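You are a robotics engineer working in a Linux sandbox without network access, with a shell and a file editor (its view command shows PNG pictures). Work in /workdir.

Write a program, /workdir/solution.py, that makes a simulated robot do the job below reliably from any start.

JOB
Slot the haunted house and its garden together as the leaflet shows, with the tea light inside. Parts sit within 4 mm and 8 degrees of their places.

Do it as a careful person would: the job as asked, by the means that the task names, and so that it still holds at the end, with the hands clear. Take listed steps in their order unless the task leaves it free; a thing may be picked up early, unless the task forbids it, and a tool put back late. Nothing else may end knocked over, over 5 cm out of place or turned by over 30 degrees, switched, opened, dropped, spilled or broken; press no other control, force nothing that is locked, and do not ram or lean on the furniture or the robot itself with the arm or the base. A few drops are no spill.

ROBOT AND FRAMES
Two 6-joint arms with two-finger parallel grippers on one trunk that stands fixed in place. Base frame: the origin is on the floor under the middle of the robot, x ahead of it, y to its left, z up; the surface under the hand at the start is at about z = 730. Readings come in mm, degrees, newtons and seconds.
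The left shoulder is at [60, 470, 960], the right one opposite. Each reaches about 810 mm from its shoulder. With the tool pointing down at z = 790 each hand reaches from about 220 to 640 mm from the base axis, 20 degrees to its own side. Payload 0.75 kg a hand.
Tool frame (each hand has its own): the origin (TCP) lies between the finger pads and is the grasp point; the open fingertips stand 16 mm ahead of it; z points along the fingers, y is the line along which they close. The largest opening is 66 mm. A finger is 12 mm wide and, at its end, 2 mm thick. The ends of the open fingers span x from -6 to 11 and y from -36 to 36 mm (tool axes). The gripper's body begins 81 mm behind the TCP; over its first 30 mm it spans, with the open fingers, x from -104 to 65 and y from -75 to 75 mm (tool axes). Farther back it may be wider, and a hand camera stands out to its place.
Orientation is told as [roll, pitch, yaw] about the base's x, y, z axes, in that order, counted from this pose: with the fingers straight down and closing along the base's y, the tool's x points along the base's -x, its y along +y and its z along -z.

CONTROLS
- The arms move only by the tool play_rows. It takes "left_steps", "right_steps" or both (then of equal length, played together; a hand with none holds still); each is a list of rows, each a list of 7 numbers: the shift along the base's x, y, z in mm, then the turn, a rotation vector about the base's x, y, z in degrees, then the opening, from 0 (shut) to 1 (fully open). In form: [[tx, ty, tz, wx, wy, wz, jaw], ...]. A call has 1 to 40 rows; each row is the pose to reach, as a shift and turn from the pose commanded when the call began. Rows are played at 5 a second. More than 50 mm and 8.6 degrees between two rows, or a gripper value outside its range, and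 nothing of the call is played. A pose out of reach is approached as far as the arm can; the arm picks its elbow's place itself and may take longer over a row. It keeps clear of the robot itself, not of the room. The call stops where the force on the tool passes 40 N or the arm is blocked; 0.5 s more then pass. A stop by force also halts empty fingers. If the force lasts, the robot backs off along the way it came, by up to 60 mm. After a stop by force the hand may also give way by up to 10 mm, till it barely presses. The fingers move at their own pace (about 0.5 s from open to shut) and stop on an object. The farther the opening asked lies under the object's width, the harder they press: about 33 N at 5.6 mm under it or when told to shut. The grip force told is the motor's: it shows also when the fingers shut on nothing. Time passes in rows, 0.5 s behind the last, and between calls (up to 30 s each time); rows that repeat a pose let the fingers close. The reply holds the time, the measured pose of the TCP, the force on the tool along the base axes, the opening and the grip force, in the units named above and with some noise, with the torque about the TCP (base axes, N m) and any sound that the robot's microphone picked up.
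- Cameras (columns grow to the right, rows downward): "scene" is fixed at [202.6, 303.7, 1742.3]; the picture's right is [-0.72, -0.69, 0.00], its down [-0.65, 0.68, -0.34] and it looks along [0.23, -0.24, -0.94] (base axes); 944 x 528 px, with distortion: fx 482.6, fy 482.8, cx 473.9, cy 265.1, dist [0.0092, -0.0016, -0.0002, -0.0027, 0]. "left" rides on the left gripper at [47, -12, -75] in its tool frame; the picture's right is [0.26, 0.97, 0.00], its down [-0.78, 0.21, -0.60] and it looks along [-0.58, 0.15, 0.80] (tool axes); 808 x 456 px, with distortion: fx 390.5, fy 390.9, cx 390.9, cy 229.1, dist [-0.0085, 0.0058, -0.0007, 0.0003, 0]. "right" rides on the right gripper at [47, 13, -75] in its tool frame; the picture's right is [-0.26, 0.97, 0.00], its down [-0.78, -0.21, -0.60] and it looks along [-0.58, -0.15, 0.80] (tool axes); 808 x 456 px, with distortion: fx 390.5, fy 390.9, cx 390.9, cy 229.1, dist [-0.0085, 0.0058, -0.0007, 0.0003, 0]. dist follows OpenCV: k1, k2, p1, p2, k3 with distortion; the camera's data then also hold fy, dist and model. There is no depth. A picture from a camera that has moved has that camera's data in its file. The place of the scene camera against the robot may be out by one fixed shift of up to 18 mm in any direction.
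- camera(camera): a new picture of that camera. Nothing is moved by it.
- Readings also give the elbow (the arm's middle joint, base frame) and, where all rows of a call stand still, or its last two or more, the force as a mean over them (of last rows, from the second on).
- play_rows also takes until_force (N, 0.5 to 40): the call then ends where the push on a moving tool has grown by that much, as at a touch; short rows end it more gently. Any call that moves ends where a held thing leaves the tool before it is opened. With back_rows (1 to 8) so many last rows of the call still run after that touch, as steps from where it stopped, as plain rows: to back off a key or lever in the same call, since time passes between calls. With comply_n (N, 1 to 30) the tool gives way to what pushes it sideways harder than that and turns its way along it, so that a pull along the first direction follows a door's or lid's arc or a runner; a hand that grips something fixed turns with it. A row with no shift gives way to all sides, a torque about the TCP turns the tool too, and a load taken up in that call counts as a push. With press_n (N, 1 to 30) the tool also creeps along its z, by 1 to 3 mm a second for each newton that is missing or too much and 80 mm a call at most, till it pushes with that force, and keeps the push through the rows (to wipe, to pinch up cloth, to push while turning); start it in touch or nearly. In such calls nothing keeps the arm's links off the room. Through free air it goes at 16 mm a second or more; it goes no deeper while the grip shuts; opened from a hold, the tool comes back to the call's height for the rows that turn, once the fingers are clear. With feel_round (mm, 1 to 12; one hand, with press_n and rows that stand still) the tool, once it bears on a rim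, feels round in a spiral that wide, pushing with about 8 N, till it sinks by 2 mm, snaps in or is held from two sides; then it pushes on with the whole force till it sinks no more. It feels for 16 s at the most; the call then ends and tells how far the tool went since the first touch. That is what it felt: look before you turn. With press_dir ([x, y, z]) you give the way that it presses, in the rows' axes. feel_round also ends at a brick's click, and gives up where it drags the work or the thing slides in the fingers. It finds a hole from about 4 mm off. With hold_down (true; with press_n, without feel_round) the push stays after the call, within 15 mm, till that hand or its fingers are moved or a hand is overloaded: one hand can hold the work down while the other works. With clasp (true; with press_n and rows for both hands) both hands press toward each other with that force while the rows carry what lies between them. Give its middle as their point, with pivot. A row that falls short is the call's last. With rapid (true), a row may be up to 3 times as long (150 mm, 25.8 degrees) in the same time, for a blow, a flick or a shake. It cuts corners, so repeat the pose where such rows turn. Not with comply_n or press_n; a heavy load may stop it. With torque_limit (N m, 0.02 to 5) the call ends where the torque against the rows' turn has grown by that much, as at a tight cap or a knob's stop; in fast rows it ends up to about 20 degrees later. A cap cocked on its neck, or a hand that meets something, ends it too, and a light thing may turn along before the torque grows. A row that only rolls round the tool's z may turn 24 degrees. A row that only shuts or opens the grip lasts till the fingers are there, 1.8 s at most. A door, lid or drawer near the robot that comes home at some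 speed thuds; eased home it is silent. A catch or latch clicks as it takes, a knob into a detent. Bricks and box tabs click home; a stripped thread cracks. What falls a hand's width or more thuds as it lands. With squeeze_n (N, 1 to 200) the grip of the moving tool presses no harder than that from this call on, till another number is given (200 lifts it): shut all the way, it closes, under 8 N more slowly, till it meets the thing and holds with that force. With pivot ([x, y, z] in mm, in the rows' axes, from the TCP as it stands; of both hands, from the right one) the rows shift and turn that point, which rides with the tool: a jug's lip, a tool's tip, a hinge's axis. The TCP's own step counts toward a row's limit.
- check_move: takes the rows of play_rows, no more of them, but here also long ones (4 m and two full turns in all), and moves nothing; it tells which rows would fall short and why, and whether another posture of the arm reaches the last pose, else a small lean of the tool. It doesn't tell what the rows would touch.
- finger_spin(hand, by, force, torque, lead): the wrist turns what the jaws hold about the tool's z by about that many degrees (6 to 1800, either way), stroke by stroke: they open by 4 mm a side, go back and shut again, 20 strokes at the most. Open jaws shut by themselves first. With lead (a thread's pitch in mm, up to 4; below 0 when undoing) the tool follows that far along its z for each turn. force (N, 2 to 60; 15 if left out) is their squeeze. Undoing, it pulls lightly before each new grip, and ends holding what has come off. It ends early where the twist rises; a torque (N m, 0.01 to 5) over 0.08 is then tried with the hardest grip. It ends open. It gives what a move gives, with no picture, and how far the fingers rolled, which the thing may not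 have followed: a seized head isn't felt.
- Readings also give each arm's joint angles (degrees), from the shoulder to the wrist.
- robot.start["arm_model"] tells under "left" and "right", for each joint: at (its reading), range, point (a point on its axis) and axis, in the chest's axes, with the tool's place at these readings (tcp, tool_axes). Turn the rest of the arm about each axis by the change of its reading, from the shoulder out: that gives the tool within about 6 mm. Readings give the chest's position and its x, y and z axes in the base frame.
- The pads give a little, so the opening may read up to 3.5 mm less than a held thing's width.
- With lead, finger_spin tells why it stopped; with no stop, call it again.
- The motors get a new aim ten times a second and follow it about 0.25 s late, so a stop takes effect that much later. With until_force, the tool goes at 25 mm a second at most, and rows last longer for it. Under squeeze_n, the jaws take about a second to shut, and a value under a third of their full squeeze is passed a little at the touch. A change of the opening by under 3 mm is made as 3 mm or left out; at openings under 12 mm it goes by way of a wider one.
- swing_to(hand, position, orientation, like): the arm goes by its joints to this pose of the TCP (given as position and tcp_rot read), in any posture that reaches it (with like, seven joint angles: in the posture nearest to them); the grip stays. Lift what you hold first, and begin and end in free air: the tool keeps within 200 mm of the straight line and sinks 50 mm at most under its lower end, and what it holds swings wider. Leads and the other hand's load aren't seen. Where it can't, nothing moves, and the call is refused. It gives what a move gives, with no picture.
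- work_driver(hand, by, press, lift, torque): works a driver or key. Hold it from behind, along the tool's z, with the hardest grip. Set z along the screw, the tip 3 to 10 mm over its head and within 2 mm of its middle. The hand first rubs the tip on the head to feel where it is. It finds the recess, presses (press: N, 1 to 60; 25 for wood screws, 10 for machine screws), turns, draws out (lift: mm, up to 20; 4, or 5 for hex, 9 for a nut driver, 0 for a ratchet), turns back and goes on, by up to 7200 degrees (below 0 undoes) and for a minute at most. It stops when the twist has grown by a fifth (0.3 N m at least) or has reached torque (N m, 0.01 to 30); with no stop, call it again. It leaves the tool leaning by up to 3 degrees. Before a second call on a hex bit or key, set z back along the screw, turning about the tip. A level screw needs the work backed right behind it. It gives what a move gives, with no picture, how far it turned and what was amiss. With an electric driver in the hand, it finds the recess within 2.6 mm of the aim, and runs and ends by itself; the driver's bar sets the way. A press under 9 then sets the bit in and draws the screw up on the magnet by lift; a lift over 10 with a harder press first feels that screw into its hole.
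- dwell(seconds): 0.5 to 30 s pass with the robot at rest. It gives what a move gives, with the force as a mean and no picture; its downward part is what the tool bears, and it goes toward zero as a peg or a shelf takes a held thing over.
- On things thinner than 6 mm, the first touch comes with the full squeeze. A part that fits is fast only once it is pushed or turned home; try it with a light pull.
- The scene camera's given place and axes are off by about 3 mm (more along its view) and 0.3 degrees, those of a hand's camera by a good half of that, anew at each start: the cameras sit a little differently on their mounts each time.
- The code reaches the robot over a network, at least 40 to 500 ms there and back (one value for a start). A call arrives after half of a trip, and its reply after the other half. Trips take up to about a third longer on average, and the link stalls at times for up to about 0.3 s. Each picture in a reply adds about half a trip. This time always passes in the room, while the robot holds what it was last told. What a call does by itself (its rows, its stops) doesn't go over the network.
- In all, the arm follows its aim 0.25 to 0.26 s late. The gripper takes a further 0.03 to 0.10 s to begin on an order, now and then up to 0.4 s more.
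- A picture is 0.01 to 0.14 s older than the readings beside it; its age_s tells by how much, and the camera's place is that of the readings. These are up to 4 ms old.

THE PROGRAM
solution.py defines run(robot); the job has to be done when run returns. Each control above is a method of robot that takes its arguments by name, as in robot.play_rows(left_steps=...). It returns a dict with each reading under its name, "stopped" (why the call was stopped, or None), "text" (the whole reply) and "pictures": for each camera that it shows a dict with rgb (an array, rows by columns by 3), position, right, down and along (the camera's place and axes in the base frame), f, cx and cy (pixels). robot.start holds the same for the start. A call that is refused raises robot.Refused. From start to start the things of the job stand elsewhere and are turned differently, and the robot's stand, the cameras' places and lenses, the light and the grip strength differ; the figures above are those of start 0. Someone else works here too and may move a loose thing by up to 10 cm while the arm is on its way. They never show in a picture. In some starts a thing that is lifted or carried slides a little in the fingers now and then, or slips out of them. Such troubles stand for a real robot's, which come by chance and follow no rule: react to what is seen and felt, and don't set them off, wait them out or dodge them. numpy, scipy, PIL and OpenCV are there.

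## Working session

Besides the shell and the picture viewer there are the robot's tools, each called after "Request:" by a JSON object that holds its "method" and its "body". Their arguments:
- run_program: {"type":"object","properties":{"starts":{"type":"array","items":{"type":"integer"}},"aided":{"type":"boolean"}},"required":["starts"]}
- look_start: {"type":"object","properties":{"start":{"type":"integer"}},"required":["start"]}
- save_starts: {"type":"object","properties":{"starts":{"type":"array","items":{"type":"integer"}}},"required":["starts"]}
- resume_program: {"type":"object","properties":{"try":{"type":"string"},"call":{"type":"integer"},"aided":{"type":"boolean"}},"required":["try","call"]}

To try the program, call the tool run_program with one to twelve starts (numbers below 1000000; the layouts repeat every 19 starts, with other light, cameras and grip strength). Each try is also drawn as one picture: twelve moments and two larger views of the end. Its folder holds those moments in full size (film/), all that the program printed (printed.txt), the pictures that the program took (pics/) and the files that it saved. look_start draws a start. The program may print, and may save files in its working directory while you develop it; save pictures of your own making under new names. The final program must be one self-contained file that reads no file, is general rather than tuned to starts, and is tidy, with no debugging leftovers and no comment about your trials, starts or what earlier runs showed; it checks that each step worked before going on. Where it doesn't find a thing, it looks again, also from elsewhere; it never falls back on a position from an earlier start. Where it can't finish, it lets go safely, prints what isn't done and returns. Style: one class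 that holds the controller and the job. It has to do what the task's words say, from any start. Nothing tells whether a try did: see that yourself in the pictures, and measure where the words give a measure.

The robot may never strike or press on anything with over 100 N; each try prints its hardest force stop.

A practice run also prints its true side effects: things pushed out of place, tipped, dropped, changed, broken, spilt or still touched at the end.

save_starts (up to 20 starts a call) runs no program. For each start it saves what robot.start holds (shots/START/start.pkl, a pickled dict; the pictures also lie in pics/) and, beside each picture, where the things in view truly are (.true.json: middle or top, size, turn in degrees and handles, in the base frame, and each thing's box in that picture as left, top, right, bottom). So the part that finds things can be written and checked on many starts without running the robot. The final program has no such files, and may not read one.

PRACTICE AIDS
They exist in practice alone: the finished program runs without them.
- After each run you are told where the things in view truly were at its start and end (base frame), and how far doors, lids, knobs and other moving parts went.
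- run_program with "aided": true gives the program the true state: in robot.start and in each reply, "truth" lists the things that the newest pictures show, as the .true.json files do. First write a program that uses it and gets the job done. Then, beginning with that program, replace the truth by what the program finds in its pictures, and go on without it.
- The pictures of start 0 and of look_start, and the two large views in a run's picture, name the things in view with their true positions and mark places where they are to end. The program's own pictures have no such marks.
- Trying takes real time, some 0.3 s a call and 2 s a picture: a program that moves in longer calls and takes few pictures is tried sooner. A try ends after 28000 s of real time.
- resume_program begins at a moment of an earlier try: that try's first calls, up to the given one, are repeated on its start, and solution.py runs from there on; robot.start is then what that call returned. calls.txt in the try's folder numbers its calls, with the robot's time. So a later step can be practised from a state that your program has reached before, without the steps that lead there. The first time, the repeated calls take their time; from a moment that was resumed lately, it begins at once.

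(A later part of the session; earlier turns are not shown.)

Request:
{"method": "run_program", "body": {"starts": [152,154,157,158,159,161,162,163,165,167,168,170]}}

```text
start 152: the program ran to its end; ended at 1687 s after 615 calls; force stops 0; side effects: none; picture: runs/036_start152/film.png
truly, at the start (base frame, mm): garden base middle [457.0, 50.0, 745.0], turned 12.0 degrees; door wall middle [615.0, 280.0, 804.0], turned -90.0 degrees; window wall middle [615.0, 407.0, 804.0], turned -90.0 degrees; side wall middle [550.0, 280.0, 772.0], turned -90.0 degrees; side wall middle [550.0, 407.0, 772.0], turned -90.0 degrees; black tree middle [615.0, -190.0, 797.0], turned -90.0 degrees; brown tree middle [616.0, -305.0, 792.0], turned -90.0 degrees; card ghost middle [550.0, -190.0, 775.0], turned -90.0 degrees; card pumpkin middle [490.0, -315.0, 767.0], turned -90.0 degrees; gravestone middle [490.0, -170.0, 768.0], turned -90.0 degrees; gravestone middle [490.0, -240.0, 768.0], turned -90.0 degrees; fence middle [490.0, 280.0, 763.0], turned -90.0 degrees; fence middle [490.0, 407.0, 763.0], turned -90.0 degrees; card bat middle [550.0, -290.0, 763.0], turned -90.0 degrees; tea light middle [367.0, -142.0, 756.0], turned 148.0 degrees; roof middle [387.0, 355.0, 781.0], turned 22.0 degrees
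truly, at the end (base frame, mm): garden base middle [423.0, 36.0, 745.0], turned 0.0 degrees; window wall middle [407.0, 108.0, 804.0], turned 0.0 degrees; side wall middle [450.0, 74.0, 782.0], turned -90.0 degrees; side wall middle [366.0, 73.0, 782.0], turned 90.0 degrees; black tree middle [520.0, 88.0, 797.0], turned 0.0 degrees; brown tree middle [520.0, 88.0, 802.0], turned -90.0 degrees; card ghost middle [305.0, -3.0, 775.0], turned -180.0 degrees; card pumpkin middle [361.0, -3.0, 767.0], turned -180.0 degrees; gravestone middle [539.0, -1.0, 768.0], turned -180.0 degrees; gravestone middle [479.0, -2.0, 768.0], turned -180.0 degrees; fence middle [508.0, -46.0, 763.0], turned -179.0 degrees; fence middle [329.0, -47.0, 763.0], turned -180.0 degrees; card bat middle [407.0, 75.0, 903.0], turned 180.0 degrees; tea light middle [407.0, 74.0, 764.0], turned 74.0 degrees; roof middle [408.0, 75.0, 849.0], turned 0.0 degrees; tower middle [306.0, 85.0, 798.0], turned -89.0 degrees
All parts are in their places.
17 set 1686.7 cpu 204

start 154: the program ran to its end; ended at 2562 s after 961 calls; force stops 0; side effects: none; picture: runs/036_start154/film.png
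truly, at the start (base frame, mm): garden base middle [508.0, -53.0, 745.0], turned -92.0 degrees; door wall middle [645.0, 178.0, 804.0], turned -92.0 degrees; window wall middle [649.0, 305.0, 804.0], turned -92.0 degrees; side wall middle [580.0, 180.0, 772.0], turned -92.0 degrees; side wall middle [584.0, 307.0, 772.0], turned -92.0 degrees; black tree middle [631.0, -292.0, 797.0], turned -92.0 degrees; brown tree middle [628.0, -407.0, 792.0], turned -92.0 degrees; card ghost middle [566.0, -290.0, 775.0], turned -92.0 degrees; card pumpkin middle [502.0, -413.0, 767.0], turned -92.0 degrees; gravestone middle [506.0, -268.0, 768.0], turned -92.0 degrees; gravestone middle [504.0, -338.0, 768.0], turned -92.0 degrees; fence middle [520.0, 181.0, 763.0], turned -92.0 degrees; fence middle [524.0, 308.0, 763.0], turned -92.0 degrees; card bat middle [563.0, -390.0, 763.0], turned -92.0 degrees; tea light middle [387.0, -255.0, 756.0], turned 16.0 degrees; roof middle [410.0, 288.0, 781.0], turned 50.0 degrees
truly, at the end (base frame, mm): garden base middle [480.0, -69.0, 745.0], turned -79.0 degrees; door wall middle [481.0, -53.0, 804.0], turned -79.0 degrees; side wall middle [522.0, -88.0, 782.0], turned 11.0 degrees; side wall middle [506.0, -6.0, 782.0], turned -169.0 degrees; black tree middle [550.0, -155.0, 797.0], turned -79.0 degrees; brown tree middle [550.0, -154.0, 802.0], turned -169.0 degrees; card ghost middle [420.0, 40.0, 775.0], turned -79.0 degrees; card pumpkin middle [430.0, -15.0, 767.0], turned -79.0 degrees; gravestone middle [465.0, -190.0, 768.0], turned -79.0 degrees; gravestone middle [453.0, -131.0, 768.0], turned 101.0 degrees; fence middle [416.0, -168.0, 763.0], turned -79.0 degrees; fence middle [381.0, 9.0, 763.0], turned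 101.0 degrees; card bat middle [517.0, -46.0, 903.0], turned -79.0 degrees; tea light middle [514.0, -47.0, 764.0], turned 102.0 degrees; roof middle [517.0, -46.0, 849.0], turned -79.0 degrees; tower middle [507.0, 55.0, 798.0], turned 11.0 degrees
At the brown tree: the brown tree doesn't go home.
At the brown tree: the brown tree doesn't go home.
At the brown tree: the brown tree doesn't go home.
All parts are in their places.
17 set 2561.5 cpu 286

start 157: the program ran to its end; ended at 1705 s after 614 calls; force stops 0; side effects: none; picture: runs/036_start157/film.png
truly, at the start (base frame, mm): garden base middle [453.0, -54.0, 745.0], turned -90.0 degrees; door wall middle [583.0, 180.0, 804.0], turned -90.0 degrees; window wall middle [584.0, 307.0, 804.0], turned -90.0 degrees; side wall middle [518.0, 181.0, 772.0], turned -90.0 degrees; side wall middle [519.0, 308.0, 772.0], turned -90.0 degrees; black tree middle [582.0, -290.0, 797.0], turned -90.0 degrees; brown tree middle [583.0, -405.0, 792.0], turned -90.0 degrees; card ghost middle [517.0, -289.0, 775.0], turned -90.0 degrees; card pumpkin middle [457.0, -414.0, 767.0], turned -90.0 degrees; gravestone middle [457.0, -269.0, 768.0], turned -90.0 degrees; gravestone middle [457.0, -339.0, 768.0], turned -90.0 degrees; fence middle [458.0, 181.0, 763.0], turned -90.0 degrees; fence middle [459.0, 308.0, 763.0], turned -90.0 degrees; card bat middle [517.0, -389.0, 763.0], turned -90.0 degrees; tea light middle [300.0, 43.0, 756.0], turned 77.0 degrees; roof middle [352.0, 289.0, 781.0], turned 71.0 degrees
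truly, at the end (base frame, mm): garden base middle [419.0, -56.0, 745.0], turned -78.0 degrees; door wall middle [419.0, -41.0, 804.0], turned -78.0 degrees; window wall middle [485.0, -26.0, 804.0], turned -78.0 degrees; side wall middle [461.0, -74.0, 783.0], turned 12.0 degrees; side wall middle [444.0, 8.0, 782.0], turned 12.0 degrees; black tree middle [490.0, -141.0, 797.0], turned -78.0 degrees; brown tree middle [490.0, -142.0, 802.0], turned -168.0 degrees; card ghost middle [357.0, 52.0, 775.0], turned -78.0 degrees; card pumpkin middle [368.0, -3.0, 767.0], turned 102.0 degrees; gravestone middle [405.0, -178.0, 768.0], turned 102.0 degrees; gravestone middle [393.0, -119.0, 768.0], turned -78.0 degrees; fence middle [356.0, -156.0, 763.0], turned -78.0 degrees; fence middle [319.0, 20.0, 763.0], turned 102.0 degrees; card bat middle [453.0, -34.0, 903.0], turned -78.0 degrees; roof middle [453.0, -33.0, 849.0], turned -78.0 degrees; tower middle [444.0, 68.0, 798.0], turned 12.0 degrees
All parts are in their places.
17 set 1705.3 cpu 218

start 158: the program ran to its end; ended at 1805 s after 710 calls; force stops 0; side effects: none; picture: runs/036_start158/film.png
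truly, at the start (base frame, mm): garden base middle [468.0, -105.0, 745.0], turned -89.0 degrees; door wall middle [595.0, 131.0, 804.0], turned -89.0 degrees; window wall middle [593.0, 258.0, 804.0], turned -89.0 degrees; side wall middle [530.0, 130.0, 772.0], turned -89.0 degrees; side wall middle [528.0, 257.0, 772.0], turned -89.0 degrees; black tree middle [601.0, -339.0, 797.0], turned -89.0 degrees; brown tree middle [603.0, -454.0, 792.0], turned -89.0 degrees; card ghost middle [536.0, -340.0, 775.0], turned -89.0 degrees; card pumpkin middle [477.0, -465.0, 767.0], turned -89.0 degrees; gravestone middle [475.0, -320.0, 768.0], turned -89.0 degrees; gravestone middle [476.0, -390.0, 768.0], turned -89.0 degrees; fence middle [470.0, 130.0, 763.0], turned -89.0 degrees; card bat middle [537.0, -440.0, 763.0], turned -89.0 degrees; tea light middle [417.0, -315.0, 756.0], turned -104.0 degrees; roof middle [345.0, 187.0, 781.0], turned 39.0 degrees; tower middle [411.0, -617.0, 748.0], turned -163.0 degrees
truly, at the end (base frame, mm): garden base middle [432.0, -100.0, 745.0], turned -77.0 degrees; door wall middle [432.0, -84.0, 804.0], turned -77.0 degrees; window wall middle [498.0, -69.0, 804.0], turned -77.0 degrees; side wall middle [475.0, -117.0, 782.0], turned -167.0 degrees; side wall middle [456.0, -36.0, 782.0], turned -167.0 degrees; black tree middle [505.0, -183.0, 797.0], turned -77.0 degrees; brown tree middle [505.0, -183.0, 802.0], turned -167.0 degrees; card ghost middle [367.0, 5.0, 775.0], turned -77.0 degrees; card pumpkin middle [380.0, -49.0, 767.0], turned -76.0 degrees; gravestone middle [422.0, -222.0, 768.0], turned 103.0 degrees; gravestone middle [408.0, -163.0, 768.0], turned -76.0 degrees; fence middle [372.0, -202.0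, 763.0], turned -77.0 degrees; fence middle [330.0, -27.0, 763.0], turned 104.0 degrees; card bat middle [466.0, -76.0, 903.0], turned 103.0 degrees; tea light middle [465.0, -77.0, 764.0], turned 136.0 degrees; roof middle [466.0, -76.0, 849.0], turned 103.0 degrees
At the black tree: the right arm finds no free way.
At the brown tree: the brown tree doesn't go home.
All parts are in their places.
17 set 1805.4 cpu 213

start 159: the program ran to its end; ended at 1667 s after 640 calls; force stops 0; side effects: none; picture: runs/036_start159/film.png
truly, at the start (base frame, mm): garden base middle [481.0, -12.0, 745.0], turned 91.0 degrees; door wall middle [585.0, 230.0, 804.0], turned -90.0 degrees; window wall middle [585.0, 357.0, 804.0], turned -90.0 degrees; side wall middle [520.0, 230.0, 772.0], turned -90.0 degrees; side wall middle [520.0, 357.0, 772.0], turned -90.0 degrees; black tree middle [582.0, -240.0, 797.0], turned -90.0 degrees; brown tree middle [582.0, -355.0, 792.0], turned -90.0 degrees; card ghost middle [517.0, -240.0, 775.0], turned -90.0 degrees; card pumpkin middle [456.0, -365.0, 767.0], turned -90.0 degrees; gravestone middle [457.0, -220.0, 768.0], turned -90.0 degrees; gravestone middle [456.0, -290.0, 768.0], turned -90.0 degrees; fence middle [460.0, 230.0, 763.0], turned -90.0 degrees; fence middle [460.0, 357.0, 763.0], turned -90.0 degrees; card bat middle [516.0, -340.0, 763.0], turned -90.0 degrees; tea light middle [291.0, -181.0, 756.0], turned 59.0 degrees; roof middle [319.0, 306.0, 781.0], turned -120.0 degrees
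truly, at the end (base frame, mm): garden base middle [445.0, -15.0, 745.0], turned 89.0 degrees; door wall middle [441.0, -30.0, 804.0], turned -91.0 degrees; window wall middle [373.0, -29.0, 804.0], turned -91.0 degrees; side wall middle [408.0, 12.0, 782.0], turned -1.0 degrees; side wall middle [407.0, -72.0, 782.0], turned 179.0 degrees; black tree middle [395.0, 84.0, 797.0], turned -90.0 degrees; brown tree middle [395.0, 84.0, 802.0], turned 180.0 degrees; card ghost middle [482.0, -134.0, 775.0], turned -91.0 degrees; card pumpkin middle [483.0, -78.0, 767.0], turned -91.0 degrees; gravestone middle [485.0, 100.0, 768.0], turned -90.0 degrees; gravestone middle [484.0, 40.0, 768.0], turned 89.0 degrees; fence middle [529.0, 68.0, 763.0], turned -91.0 degrees; fence middle [526.0, -111.0, 763.0], turned 89.0 degrees; card bat middle [407.0, -29.0, 903.0], turned 89.0 degrees; roof middle [408.0, -30.0, 849.0], turned 89.0 degrees; tower middle [394.0, -130.0, 798.0], turned -1.0 degrees
All parts are in their places.
17 set 1667.4 cpu 199

start 161: the program ran to its end; ended at 1812 s after 656 calls; force stops 0; side effects: none; picture: runs/036_start161/film.png
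truly, at the start (base frame, mm): garden base middle [460.0, -20.0, 745.0], turned 175.0 degrees; door wall middle [615.0, 230.0, 804.0], turned -90.0 degrees; window wall middle [615.0, 357.0, 804.0], turned -90.0 degrees; side wall middle [550.0, 230.0, 772.0], turned -90.0 degrees; side wall middle [550.0, 357.0, 772.0], turned -90.0 degrees; black tree middle [615.0, -240.0, 797.0], turned -90.0 degrees; brown tree middle [616.0, -355.0, 792.0], turned -90.0 degrees; card ghost middle [550.0, -240.0, 775.0], turned -90.0 degrees; card pumpkin middle [490.0, -365.0, 767.0], turned -90.0 degrees; gravestone middle [490.0, -220.0, 768.0], turned -90.0 degrees; gravestone middle [490.0, -290.0, 768.0], turned -90.0 degrees; fence middle [490.0, 230.0, 763.0], turned -90.0 degrees; fence middle [490.0, 357.0, 763.0], turned -90.0 degrees; card bat middle [550.0, -340.0, 763.0], turned -90.0 degrees; tea light middle [322.0, -213.0, 756.0], turned -131.0 degrees; roof middle [377.0, 335.0, 781.0], turned -69.0 degrees
truly, at the end (base frame, mm): garden base middle [421.0, 0.0, 745.0], turned 174.0 degrees; door wall middle [435.0, -6.0, 804.0], turned -5.0 degrees; window wall middle [429.0, -73.0, 804.0], turned -5.0 degrees; side wall middle [391.0, -35.0, 782.0], turned -96.0 degrees; side wall middle [474.0, -43.0, 782.0], turned -96.0 degrees; black tree middle [318.0, -42.0, 797.0], turned 174.0 degrees; brown tree middle [318.0, -42.0, 802.0], turned -95.0 degrees; card ghost middle [542.0, 27.0, 775.0], turned -6.0 degrees; card pumpkin middle [486.0, 32.0, 767.0], turned -5.0 degrees; gravestone middle [309.0, 49.0, 768.0], turned 174.0 degrees; gravestone middle [368.0, 43.0, 768.0], turned 174.0 degrees; fence middle [344.0, 90.0, 763.0], turned -5.0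 degrees; fence middle [523.0, 72.0, 763.0], turned 175.0 degrees; card bat middle [432.0, -40.0, 903.0], turned -6.0 degrees; tea light middle [433.0, -39.0, 764.0], turned 149.0 degrees; roof middle [432.0, -40.0, 849.0], turned -6.0 degrees
All parts are in their places.
17 set 1812.2 cpu 203

start 162: the program ran to its end; ended at 2402 s after 917 calls; force stops 0; side effects: none; picture: runs/036_start162/film.png
truly, at the start (base frame, mm): garden base middle [523.0, 44.0, 745.0], turned -91.0 degrees; door wall middle [658.0, 276.0, 804.0], turned -91.0 degrees; window wall middle [661.0, 403.0, 804.0], turned -91.0 degrees; side wall middle [593.0, 277.0, 772.0], turned -91.0 degrees; side wall middle [596.0, 404.0, 772.0], turned -91.0 degrees; black tree middle [648.0, -194.0, 797.0], turned -91.0 degrees; brown tree middle [646.0, -309.0, 792.0], turned -91.0 degrees; card ghost middle [583.0, -193.0, 775.0], turned -91.0 degrees; card pumpkin middle [520.0, -316.0, 767.0], turned -91.0 degrees; gravestone middle [523.0, -171.0, 768.0], turned -91.0 degrees; gravestone middle [522.0, -241.0, 768.0], turned -91.0 degrees; fence middle [533.0, 279.0, 763.0], turned -91.0 degrees; fence middle [536.0, 406.0, 763.0], turned -91.0 degrees; card bat middle [581.0, -293.0, 763.0], turned -91.0 degrees; tea light middle [338.0, -7.0, 756.0], turned 37.0 degrees; roof middle [424.0, 301.0, 781.0], turned -91.0 degrees
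truly, at the end (base frame, mm): garden base middle [492.0, 66.0, 745.0], turned -102.0 degrees; door wall middle [500.0, 80.0, 804.0], turned -102.0 degrees; window wall middle [566.0, 66.0, 804.0], turned -102.0 degrees; side wall middle [525.0, 32.0, 782.0], turned -12.0 degrees; side wall middle [542.0, 114.0, 782.0], turned -12.0 degrees; black tree middle [523.0, -40.0, 797.0], turned -102.0 degrees; brown tree middle [523.0, -40.0, 802.0], turned 167.0 degrees; card ghost middle [541.0, -200.0, 775.0], turned -92.0 degrees; card pumpkin middle [428.0, 186.0, 774.0], turned -104.0 degrees; gravestone middle [431.0, -40.0, 768.0], turned -102.0 degrees; gravestone middle [444.0, 20.0, 768.0], turned -102.0 degrees; fence middle [536.0, 272.0, 763.0], turned -77.0 degrees; fence middle [507.0, 396.0, 763.0], turned -77.0 degrees; card bat middle [533.0, 73.0, 903.0], turned -102.0 degrees; roof middle [533.0, 73.0, 849.0], turned 78.0 degrees; tower middle [566.0, 169.0, 798.0], turned 77.0 degrees
At the pumpkin: the left arm stopped: stopped in row 23 (left hand): the held thing left the tool; the commanded pose is now the measured one.
At the pumpkin: the pumpkin is nowhere to be seen.
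At the pumpkin: the pumpkin is nowhere to be seen.
At the pumpkin: the pumpkin is nowhere to be seen.
At the pumpkin: the pumpkin is nowhere to be seen.
At the pumpkin: the pumpkin is nowhere to be seen.
FAIL too many mishaps
13 set 2401.2 cpu 282

start 163: the program ran to its end; ended at 1794 s after 714 calls; force stops 0; side effects: none; picture: runs/036_start163/film.png
truly, at the start (base frame, mm): garden base middle [535.0, -105.0, 745.0], turned -90.0 degrees; door wall middle [665.0, 130.0, 804.0], turned -90.0 degrees; window wall middle [665.0, 257.0, 804.0], turned -90.0 degrees; side wall middle [600.0, 130.0, 772.0], turned -90.0 degrees; side wall middle [600.0, 257.0, 772.0], turned -90.0 degrees; black tree middle [665.0, -340.0, 797.0], turned -90.0 degrees; brown tree middle [666.0, -455.0, 792.0], turned -90.0 degrees; card ghost middle [600.0, -340.0, 775.0], turned -90.0 degrees; card pumpkin middle [540.0, -465.0, 767.0], turned -90.0 degrees; gravestone middle [540.0, -320.0, 768.0], turned -90.0 degrees; gravestone middle [540.0, -390.0, 768.0], turned -90.0 degrees; fence middle [540.0, 130.0, 763.0], turned -90.0 degrees; fence middle [540.0, 257.0, 763.0], turned -90.0 degrees; card bat middle [600.0, -440.0, 763.0], turned -90.0 degrees; tea light middle [384.0, -314.0, 756.0], turned 81.0 degrees; roof middle [449.0, 271.0, 781.0], turned -97.0 degrees
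truly, at the end (base frame, mm): garden base middle [501.0, -129.0, 745.0], turned -88.0 degrees; door wall middle [505.0, -113.0, 804.0], turned -88.0 degrees; window wall middle [573.0, -111.0, 804.0], turned -88.0 degrees; side wall middle [540.0, -154.0, 782.0], turned 2.0 degrees; side wall middle [537.0, -70.0, 782.0], turned -178.0 degrees; black tree middle [557.0, -224.0, 797.0], turned -88.0 degrees; brown tree middle [557.0, -224.0, 802.0], turned 2.0 degrees; card ghost middle [458.0, -12.0, 775.0], turned -88.0 degrees; card pumpkin middle [461.0, -68.0, 767.0], turned -88.0 degrees; gravestone middle [468.0, -246.0, 768.0], turned -88.0 degrees; gravestone middle [465.0, -186.0, 768.0], turned 92.0 degrees; fence middle [423.0, -216.0, 763.0], turned -88.0 degrees; fence middle [415.0, -37.0, 763.0], turned -88.0 degrees; card bat middle [540.0, -112.0, 903.0], turned -88.0 degrees; roof middle [540.0, -112.0, 849.0], turned -88.0 degrees; tower middle [547.0, -11.0, 798.0], turned -178.0 degrees
At the tower: the right arm stopped: stopped in row 29 (right hand): the held thing left the tool; the commanded pose is now the measured one.
All parts are in their places.
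17 set 1794.4 cpu 210

start 165: the program ran to its end; ended at 1647 s after 623 calls; force stops 0; side effects: none; picture: runs/036_start165/film.png
truly, at the start (base frame, mm): garden base middle [485.0, -105.0, 745.0], turned -90.0 degrees; door wall middle [615.0, 130.0, 804.0], turned -90.0 degrees; window wall middle [615.0, 257.0, 804.0], turned -90.0 degrees; side wall middle [550.0, 130.0, 772.0], turned -90.0 degrees; side wall middle [550.0, 257.0, 772.0], turned -90.0 degrees; black tree middle [615.0, -340.0, 797.0], turned -90.0 degrees; brown tree middle [616.0, -455.0, 792.0], turned -90.0 degrees; card ghost middle [550.0, -340.0, 775.0], turned -90.0 degrees; card pumpkin middle [490.0, -465.0, 767.0], turned -90.0 degrees; gravestone middle [490.0, -320.0, 768.0], turned -90.0 degrees; gravestone middle [490.0, -390.0, 768.0], turned -90.0 degrees; fence middle [490.0, 130.0, 763.0], turned -90.0 degrees; fence middle [490.0, 257.0, 763.0], turned -90.0 degrees; card bat middle [550.0, -440.0, 763.0], turned -90.0 degrees; tea light middle [345.0, -340.0, 756.0], turned -174.0 degrees; roof middle [357.0, 121.0, 781.0], turned 2.0 degrees
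truly, at the end (base frame, mm): garden base middle [446.0, -103.0, 745.0], turned -77.0 degrees; door wall middle [447.0, -87.0, 804.0], turned -77.0 degrees; window wall middle [513.0, -71.0, 804.0], turned -77.0 degrees; side wall middle [490.0, -120.0, 782.0], turned 13.0 degrees; side wall middle [470.0, -38.0, 782.0], turned -167.0 degrees; black tree middle [520.0, -187.0, 797.0], turned -77.0 degrees; brown tree middle [520.0, -187.0, 802.0], turned -167.0 degrees; card ghost middle [382.0, 3.0, 775.0], turned -77.0 degrees; card pumpkin middle [395.0, -51.0, 767.0], turned 103.0 degrees; gravestone middle [436.0, -225.0, 768.0], turned 103.0 degrees; gravestone middle [422.0, -166.0, 768.0], turned -77.0 degrees; fence middle [386.0, -205.0, 763.0], turned -77.0 degrees; fence middle [345.0, -29.0, 763.0], turned 103.0 degrees; card bat middle [480.0, -79.0, 903.0], turned 103.0 degrees; roof middle [480.0, -79.0, 849.0], turned -77.0 degrees; tower middle [468.0, 21.0, 798.0], turned -76.0 degrees
All parts are in their places.
17 set 1646.5 cpu 207

start 167: the program ran to its end; ended at 1827 s after 659 calls; force stops 0; side effects: none; picture: runs/036_start167/film.png
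truly, at the start (base frame, mm): garden base middle [482.0, 49.0, 745.0], turned -91.0 degrees; door wall middle [614.0, 283.0, 804.0], turned -91.0 degrees; window wall middle [616.0, 410.0, 804.0], turned -91.0 degrees; side wall middle [549.0, 284.0, 772.0], turned -91.0 degrees; side wall middle [551.0, 411.0, 772.0], turned -91.0 degrees; black tree middle [609.0, -187.0, 797.0], turned -91.0 degrees; brown tree middle [608.0, -302.0, 792.0], turned -91.0 degrees; card ghost middle [544.0, -186.0, 775.0], turned -91.0 degrees; card pumpkin middle [482.0, -311.0, 767.0], turned -91.0 degrees; gravestone middle [484.0, -166.0, 768.0], turned -91.0 degrees; gravestone middle [483.0, -236.0, 768.0], turned -91.0 degrees; fence middle [489.0, 284.0, 763.0], turned -91.0 degrees; fence middle [491.0, 411.0, 763.0], turned -91.0 degrees; card bat middle [542.0, -286.0, 763.0], turned -91.0 degrees; tea light middle [341.0, -166.0, 756.0], turned -19.0 degrees; roof middle [347.0, 341.0, 781.0], turned -107.0 degrees
truly, at the end (base frame, mm): garden base middle [450.0, 73.0, 745.0], turned -89.0 degrees; door wall middle [454.0, 88.0, 804.0], turned -89.0 degrees; window wall middle [522.0, 89.0, 804.0], turned -89.0 degrees; side wall middle [489.0, 46.0, 783.0], turned 1.0 degrees; side wall middle [488.0, 130.0, 782.0], turned 1.0 degrees; black tree middle [504.0, -24.0, 797.0], turned -89.0 degrees; brown tree middle [504.0, -23.0, 802.0], turned -178.0 degrees; card pumpkin middle [411.0, 134.0, 767.0], turned -88.0 degrees; gravestone middle [415.0, -44.0, 768.0], turned -89.0 degrees; gravestone middle [413.0, 15.0, 768.0], turned -89.0 degrees; fence middle [370.0, -14.0, 763.0], turned -89.0 degrees; fence middle [366.0, 166.0, 763.0], turned 92.0 degrees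; card bat middle [487.0, 88.0, 903.0], turned -89.0 degrees; tea light middle [489.0, 88.0, 764.0], turned -78.0 degrees; roof middle [487.0, 88.0, 849.0], turned 91.0 degrees; tower middle [498.0, 190.0, 798.0], turned -179.0 degrees
All parts are in their places.
17 set 1827.2 cpu 220

start 168: the program ran to its end; ended at 1612 s after 630 calls; force stops 0; side effects: none; picture: runs/036_start168/film.png
truly, at the start (base frame, mm): garden base middle [485.0, 45.0, 745.0], turned -90.0 degrees; door wall middle [615.0, 280.0, 804.0], turned -90.0 degrees; window wall middle [615.0, 407.0, 804.0], turned -90.0 degrees; side wall middle [550.0, 280.0, 772.0], turned -90.0 degrees; side wall middle [550.0, 407.0, 772.0], turned -90.0 degrees; black tree middle [615.0, -190.0, 797.0], turned -90.0 degrees; brown tree middle [616.0, -305.0, 792.0], turned -90.0 degrees; card ghost middle [550.0, -190.0, 775.0], turned -90.0 degrees; card pumpkin middle [490.0, -315.0, 767.0], turned -90.0 degrees; gravestone middle [490.0, -170.0, 768.0], turned -90.0 degrees; gravestone middle [490.0, -240.0, 768.0], turned -90.0 degrees; fence middle [490.0, 280.0, 763.0], turned -90.0 degrees; fence middle [490.0, 407.0, 763.0], turned -90.0 degrees; card bat middle [550.0, -290.0, 763.0], turned -90.0 degrees; tea light middle [310.0, -125.0, 756.0], turned -87.0 degrees; roof middle [373.0, 272.0, 781.0], turned 20.0 degrees
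truly, at the end (base frame, mm): garden base middle [456.0, 65.0, 745.0], turned -100.0 degrees; door wall middle [463.0, 80.0, 804.0], turned -100.0 degrees; window wall middle [530.0, 68.0, 804.0], turned -100.0 degrees; side wall middle [489.0, 33.0, 782.0], turned -10.0 degrees; side wall middle [504.0, 115.0, 782.0], turned -10.0 degrees; black tree middle [490.0, -40.0, 797.0], turned -100.0 degrees; brown tree middle [491.0, -39.0, 802.0], turned 170.0 degrees; card ghost middle [439.0, 188.0, 775.0], turned -100.0 degrees; card pumpkin middle [429.0, 133.0, 767.0], turned -100.0 degrees; gravestone middle [398.0, -43.0, 768.0], turned -100.0 degrees; gravestone middle [409.0, 17.0, 768.0], turned 80.0 degrees; fence middle [361.0, -4.0, 763.0], turned -100.0 degrees; fence middle [392.0, 173.0, 763.0], turned 80.0 degrees; card bat middle [497.0, 74.0, 903.0], turned -100.0 degrees; roof middle [497.0, 74.0, 849.0], turned -100.0 degrees; tower middle [526.0, 171.0, 798.0], turned 170.0 degrees
All parts are in their places.
17 set 1611.6 cpu 241

start 170: the program ran to its end; ended at 1653 s after 630 calls; force stops 0; side effects: none; picture: runs/036_start170/film.png
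truly, at the start (base frame, mm): garden base middle [475.0, -109.0, 745.0], turned -91.0 degrees; door wall middle [609.0, 124.0, 804.0], turned -91.0 degrees; window wall middle [610.0, 251.0, 804.0], turned -91.0 degrees; side wall middle [544.0, 125.0, 772.0], turned -91.0 degrees; side wall middle [545.0, 252.0, 772.0], turned -91.0 degrees; black tree middle [602.0, -345.0, 797.0], turned -91.0 degrees; brown tree middle [602.0, -460.0, 792.0], turned -91.0 degrees; card ghost middle [537.0, -345.0, 775.0], turned -91.0 degrees; card pumpkin middle [475.0, -469.0, 767.0], turned -91.0 degrees; gravestone middle [477.0, -324.0, 768.0], turned -91.0 degrees; gravestone middle [477.0, -394.0, 768.0], turned -91.0 degrees; fence middle [484.0, 126.0, 763.0], turned -91.0 degrees; fence middle [485.0, 253.0, 763.0], turned -91.0 degrees; card bat middle [536.0, -445.0, 763.0], turned -91.0 degrees; tea light middle [290.0, -285.0, 756.0], turned -132.0 degrees; roof middle [395.0, 298.0, 776.0], turned 92.0 degrees
truly, at the end (base frame, mm): garden base middle [440.0, -104.0, 745.0], turned -78.0 degrees; door wall middle [441.0, -89.0, 804.0], turned -78.0 degrees; side wall middle [483.0, -123.0, 782.0], turned 12.0 degrees; side wall middle [466.0, -41.0, 782.0], turned -168.0 degrees; black tree middle [511.0, -189.0, 797.0], turned -78.0 degrees; brown tree middle [511.0, -188.0, 802.0], turned -168.0 degrees; card ghost middle [378.0, 4.0, 775.0], turned -78.0 degrees; card pumpkin middle [390.0, -51.0, 767.0], turned -78.0 degrees; gravestone middle [427.0, -225.0, 768.0], turned -78.0 degrees; gravestone middle [414.0, -167.0, 768.0], turned -79.0 degrees; fence middle [377.0, -204.0, 763.0], turned -78.0 degrees; fence middle [341.0, -28.0, 763.0],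 turned -78.0 degrees; card bat middle [474.0, -82.0, 903.0], turned 102.0 degrees; roof middle [474.0, -82.0, 849.0], turned -78.0 degrees; tower middle [465.0, 20.0, 798.0], turned 13.0 degrees; spire middle [465.0, 20.0, 881.0], turned 13.0 degrees
All parts are in their places.
17 set 1653.3 cpu 183
```

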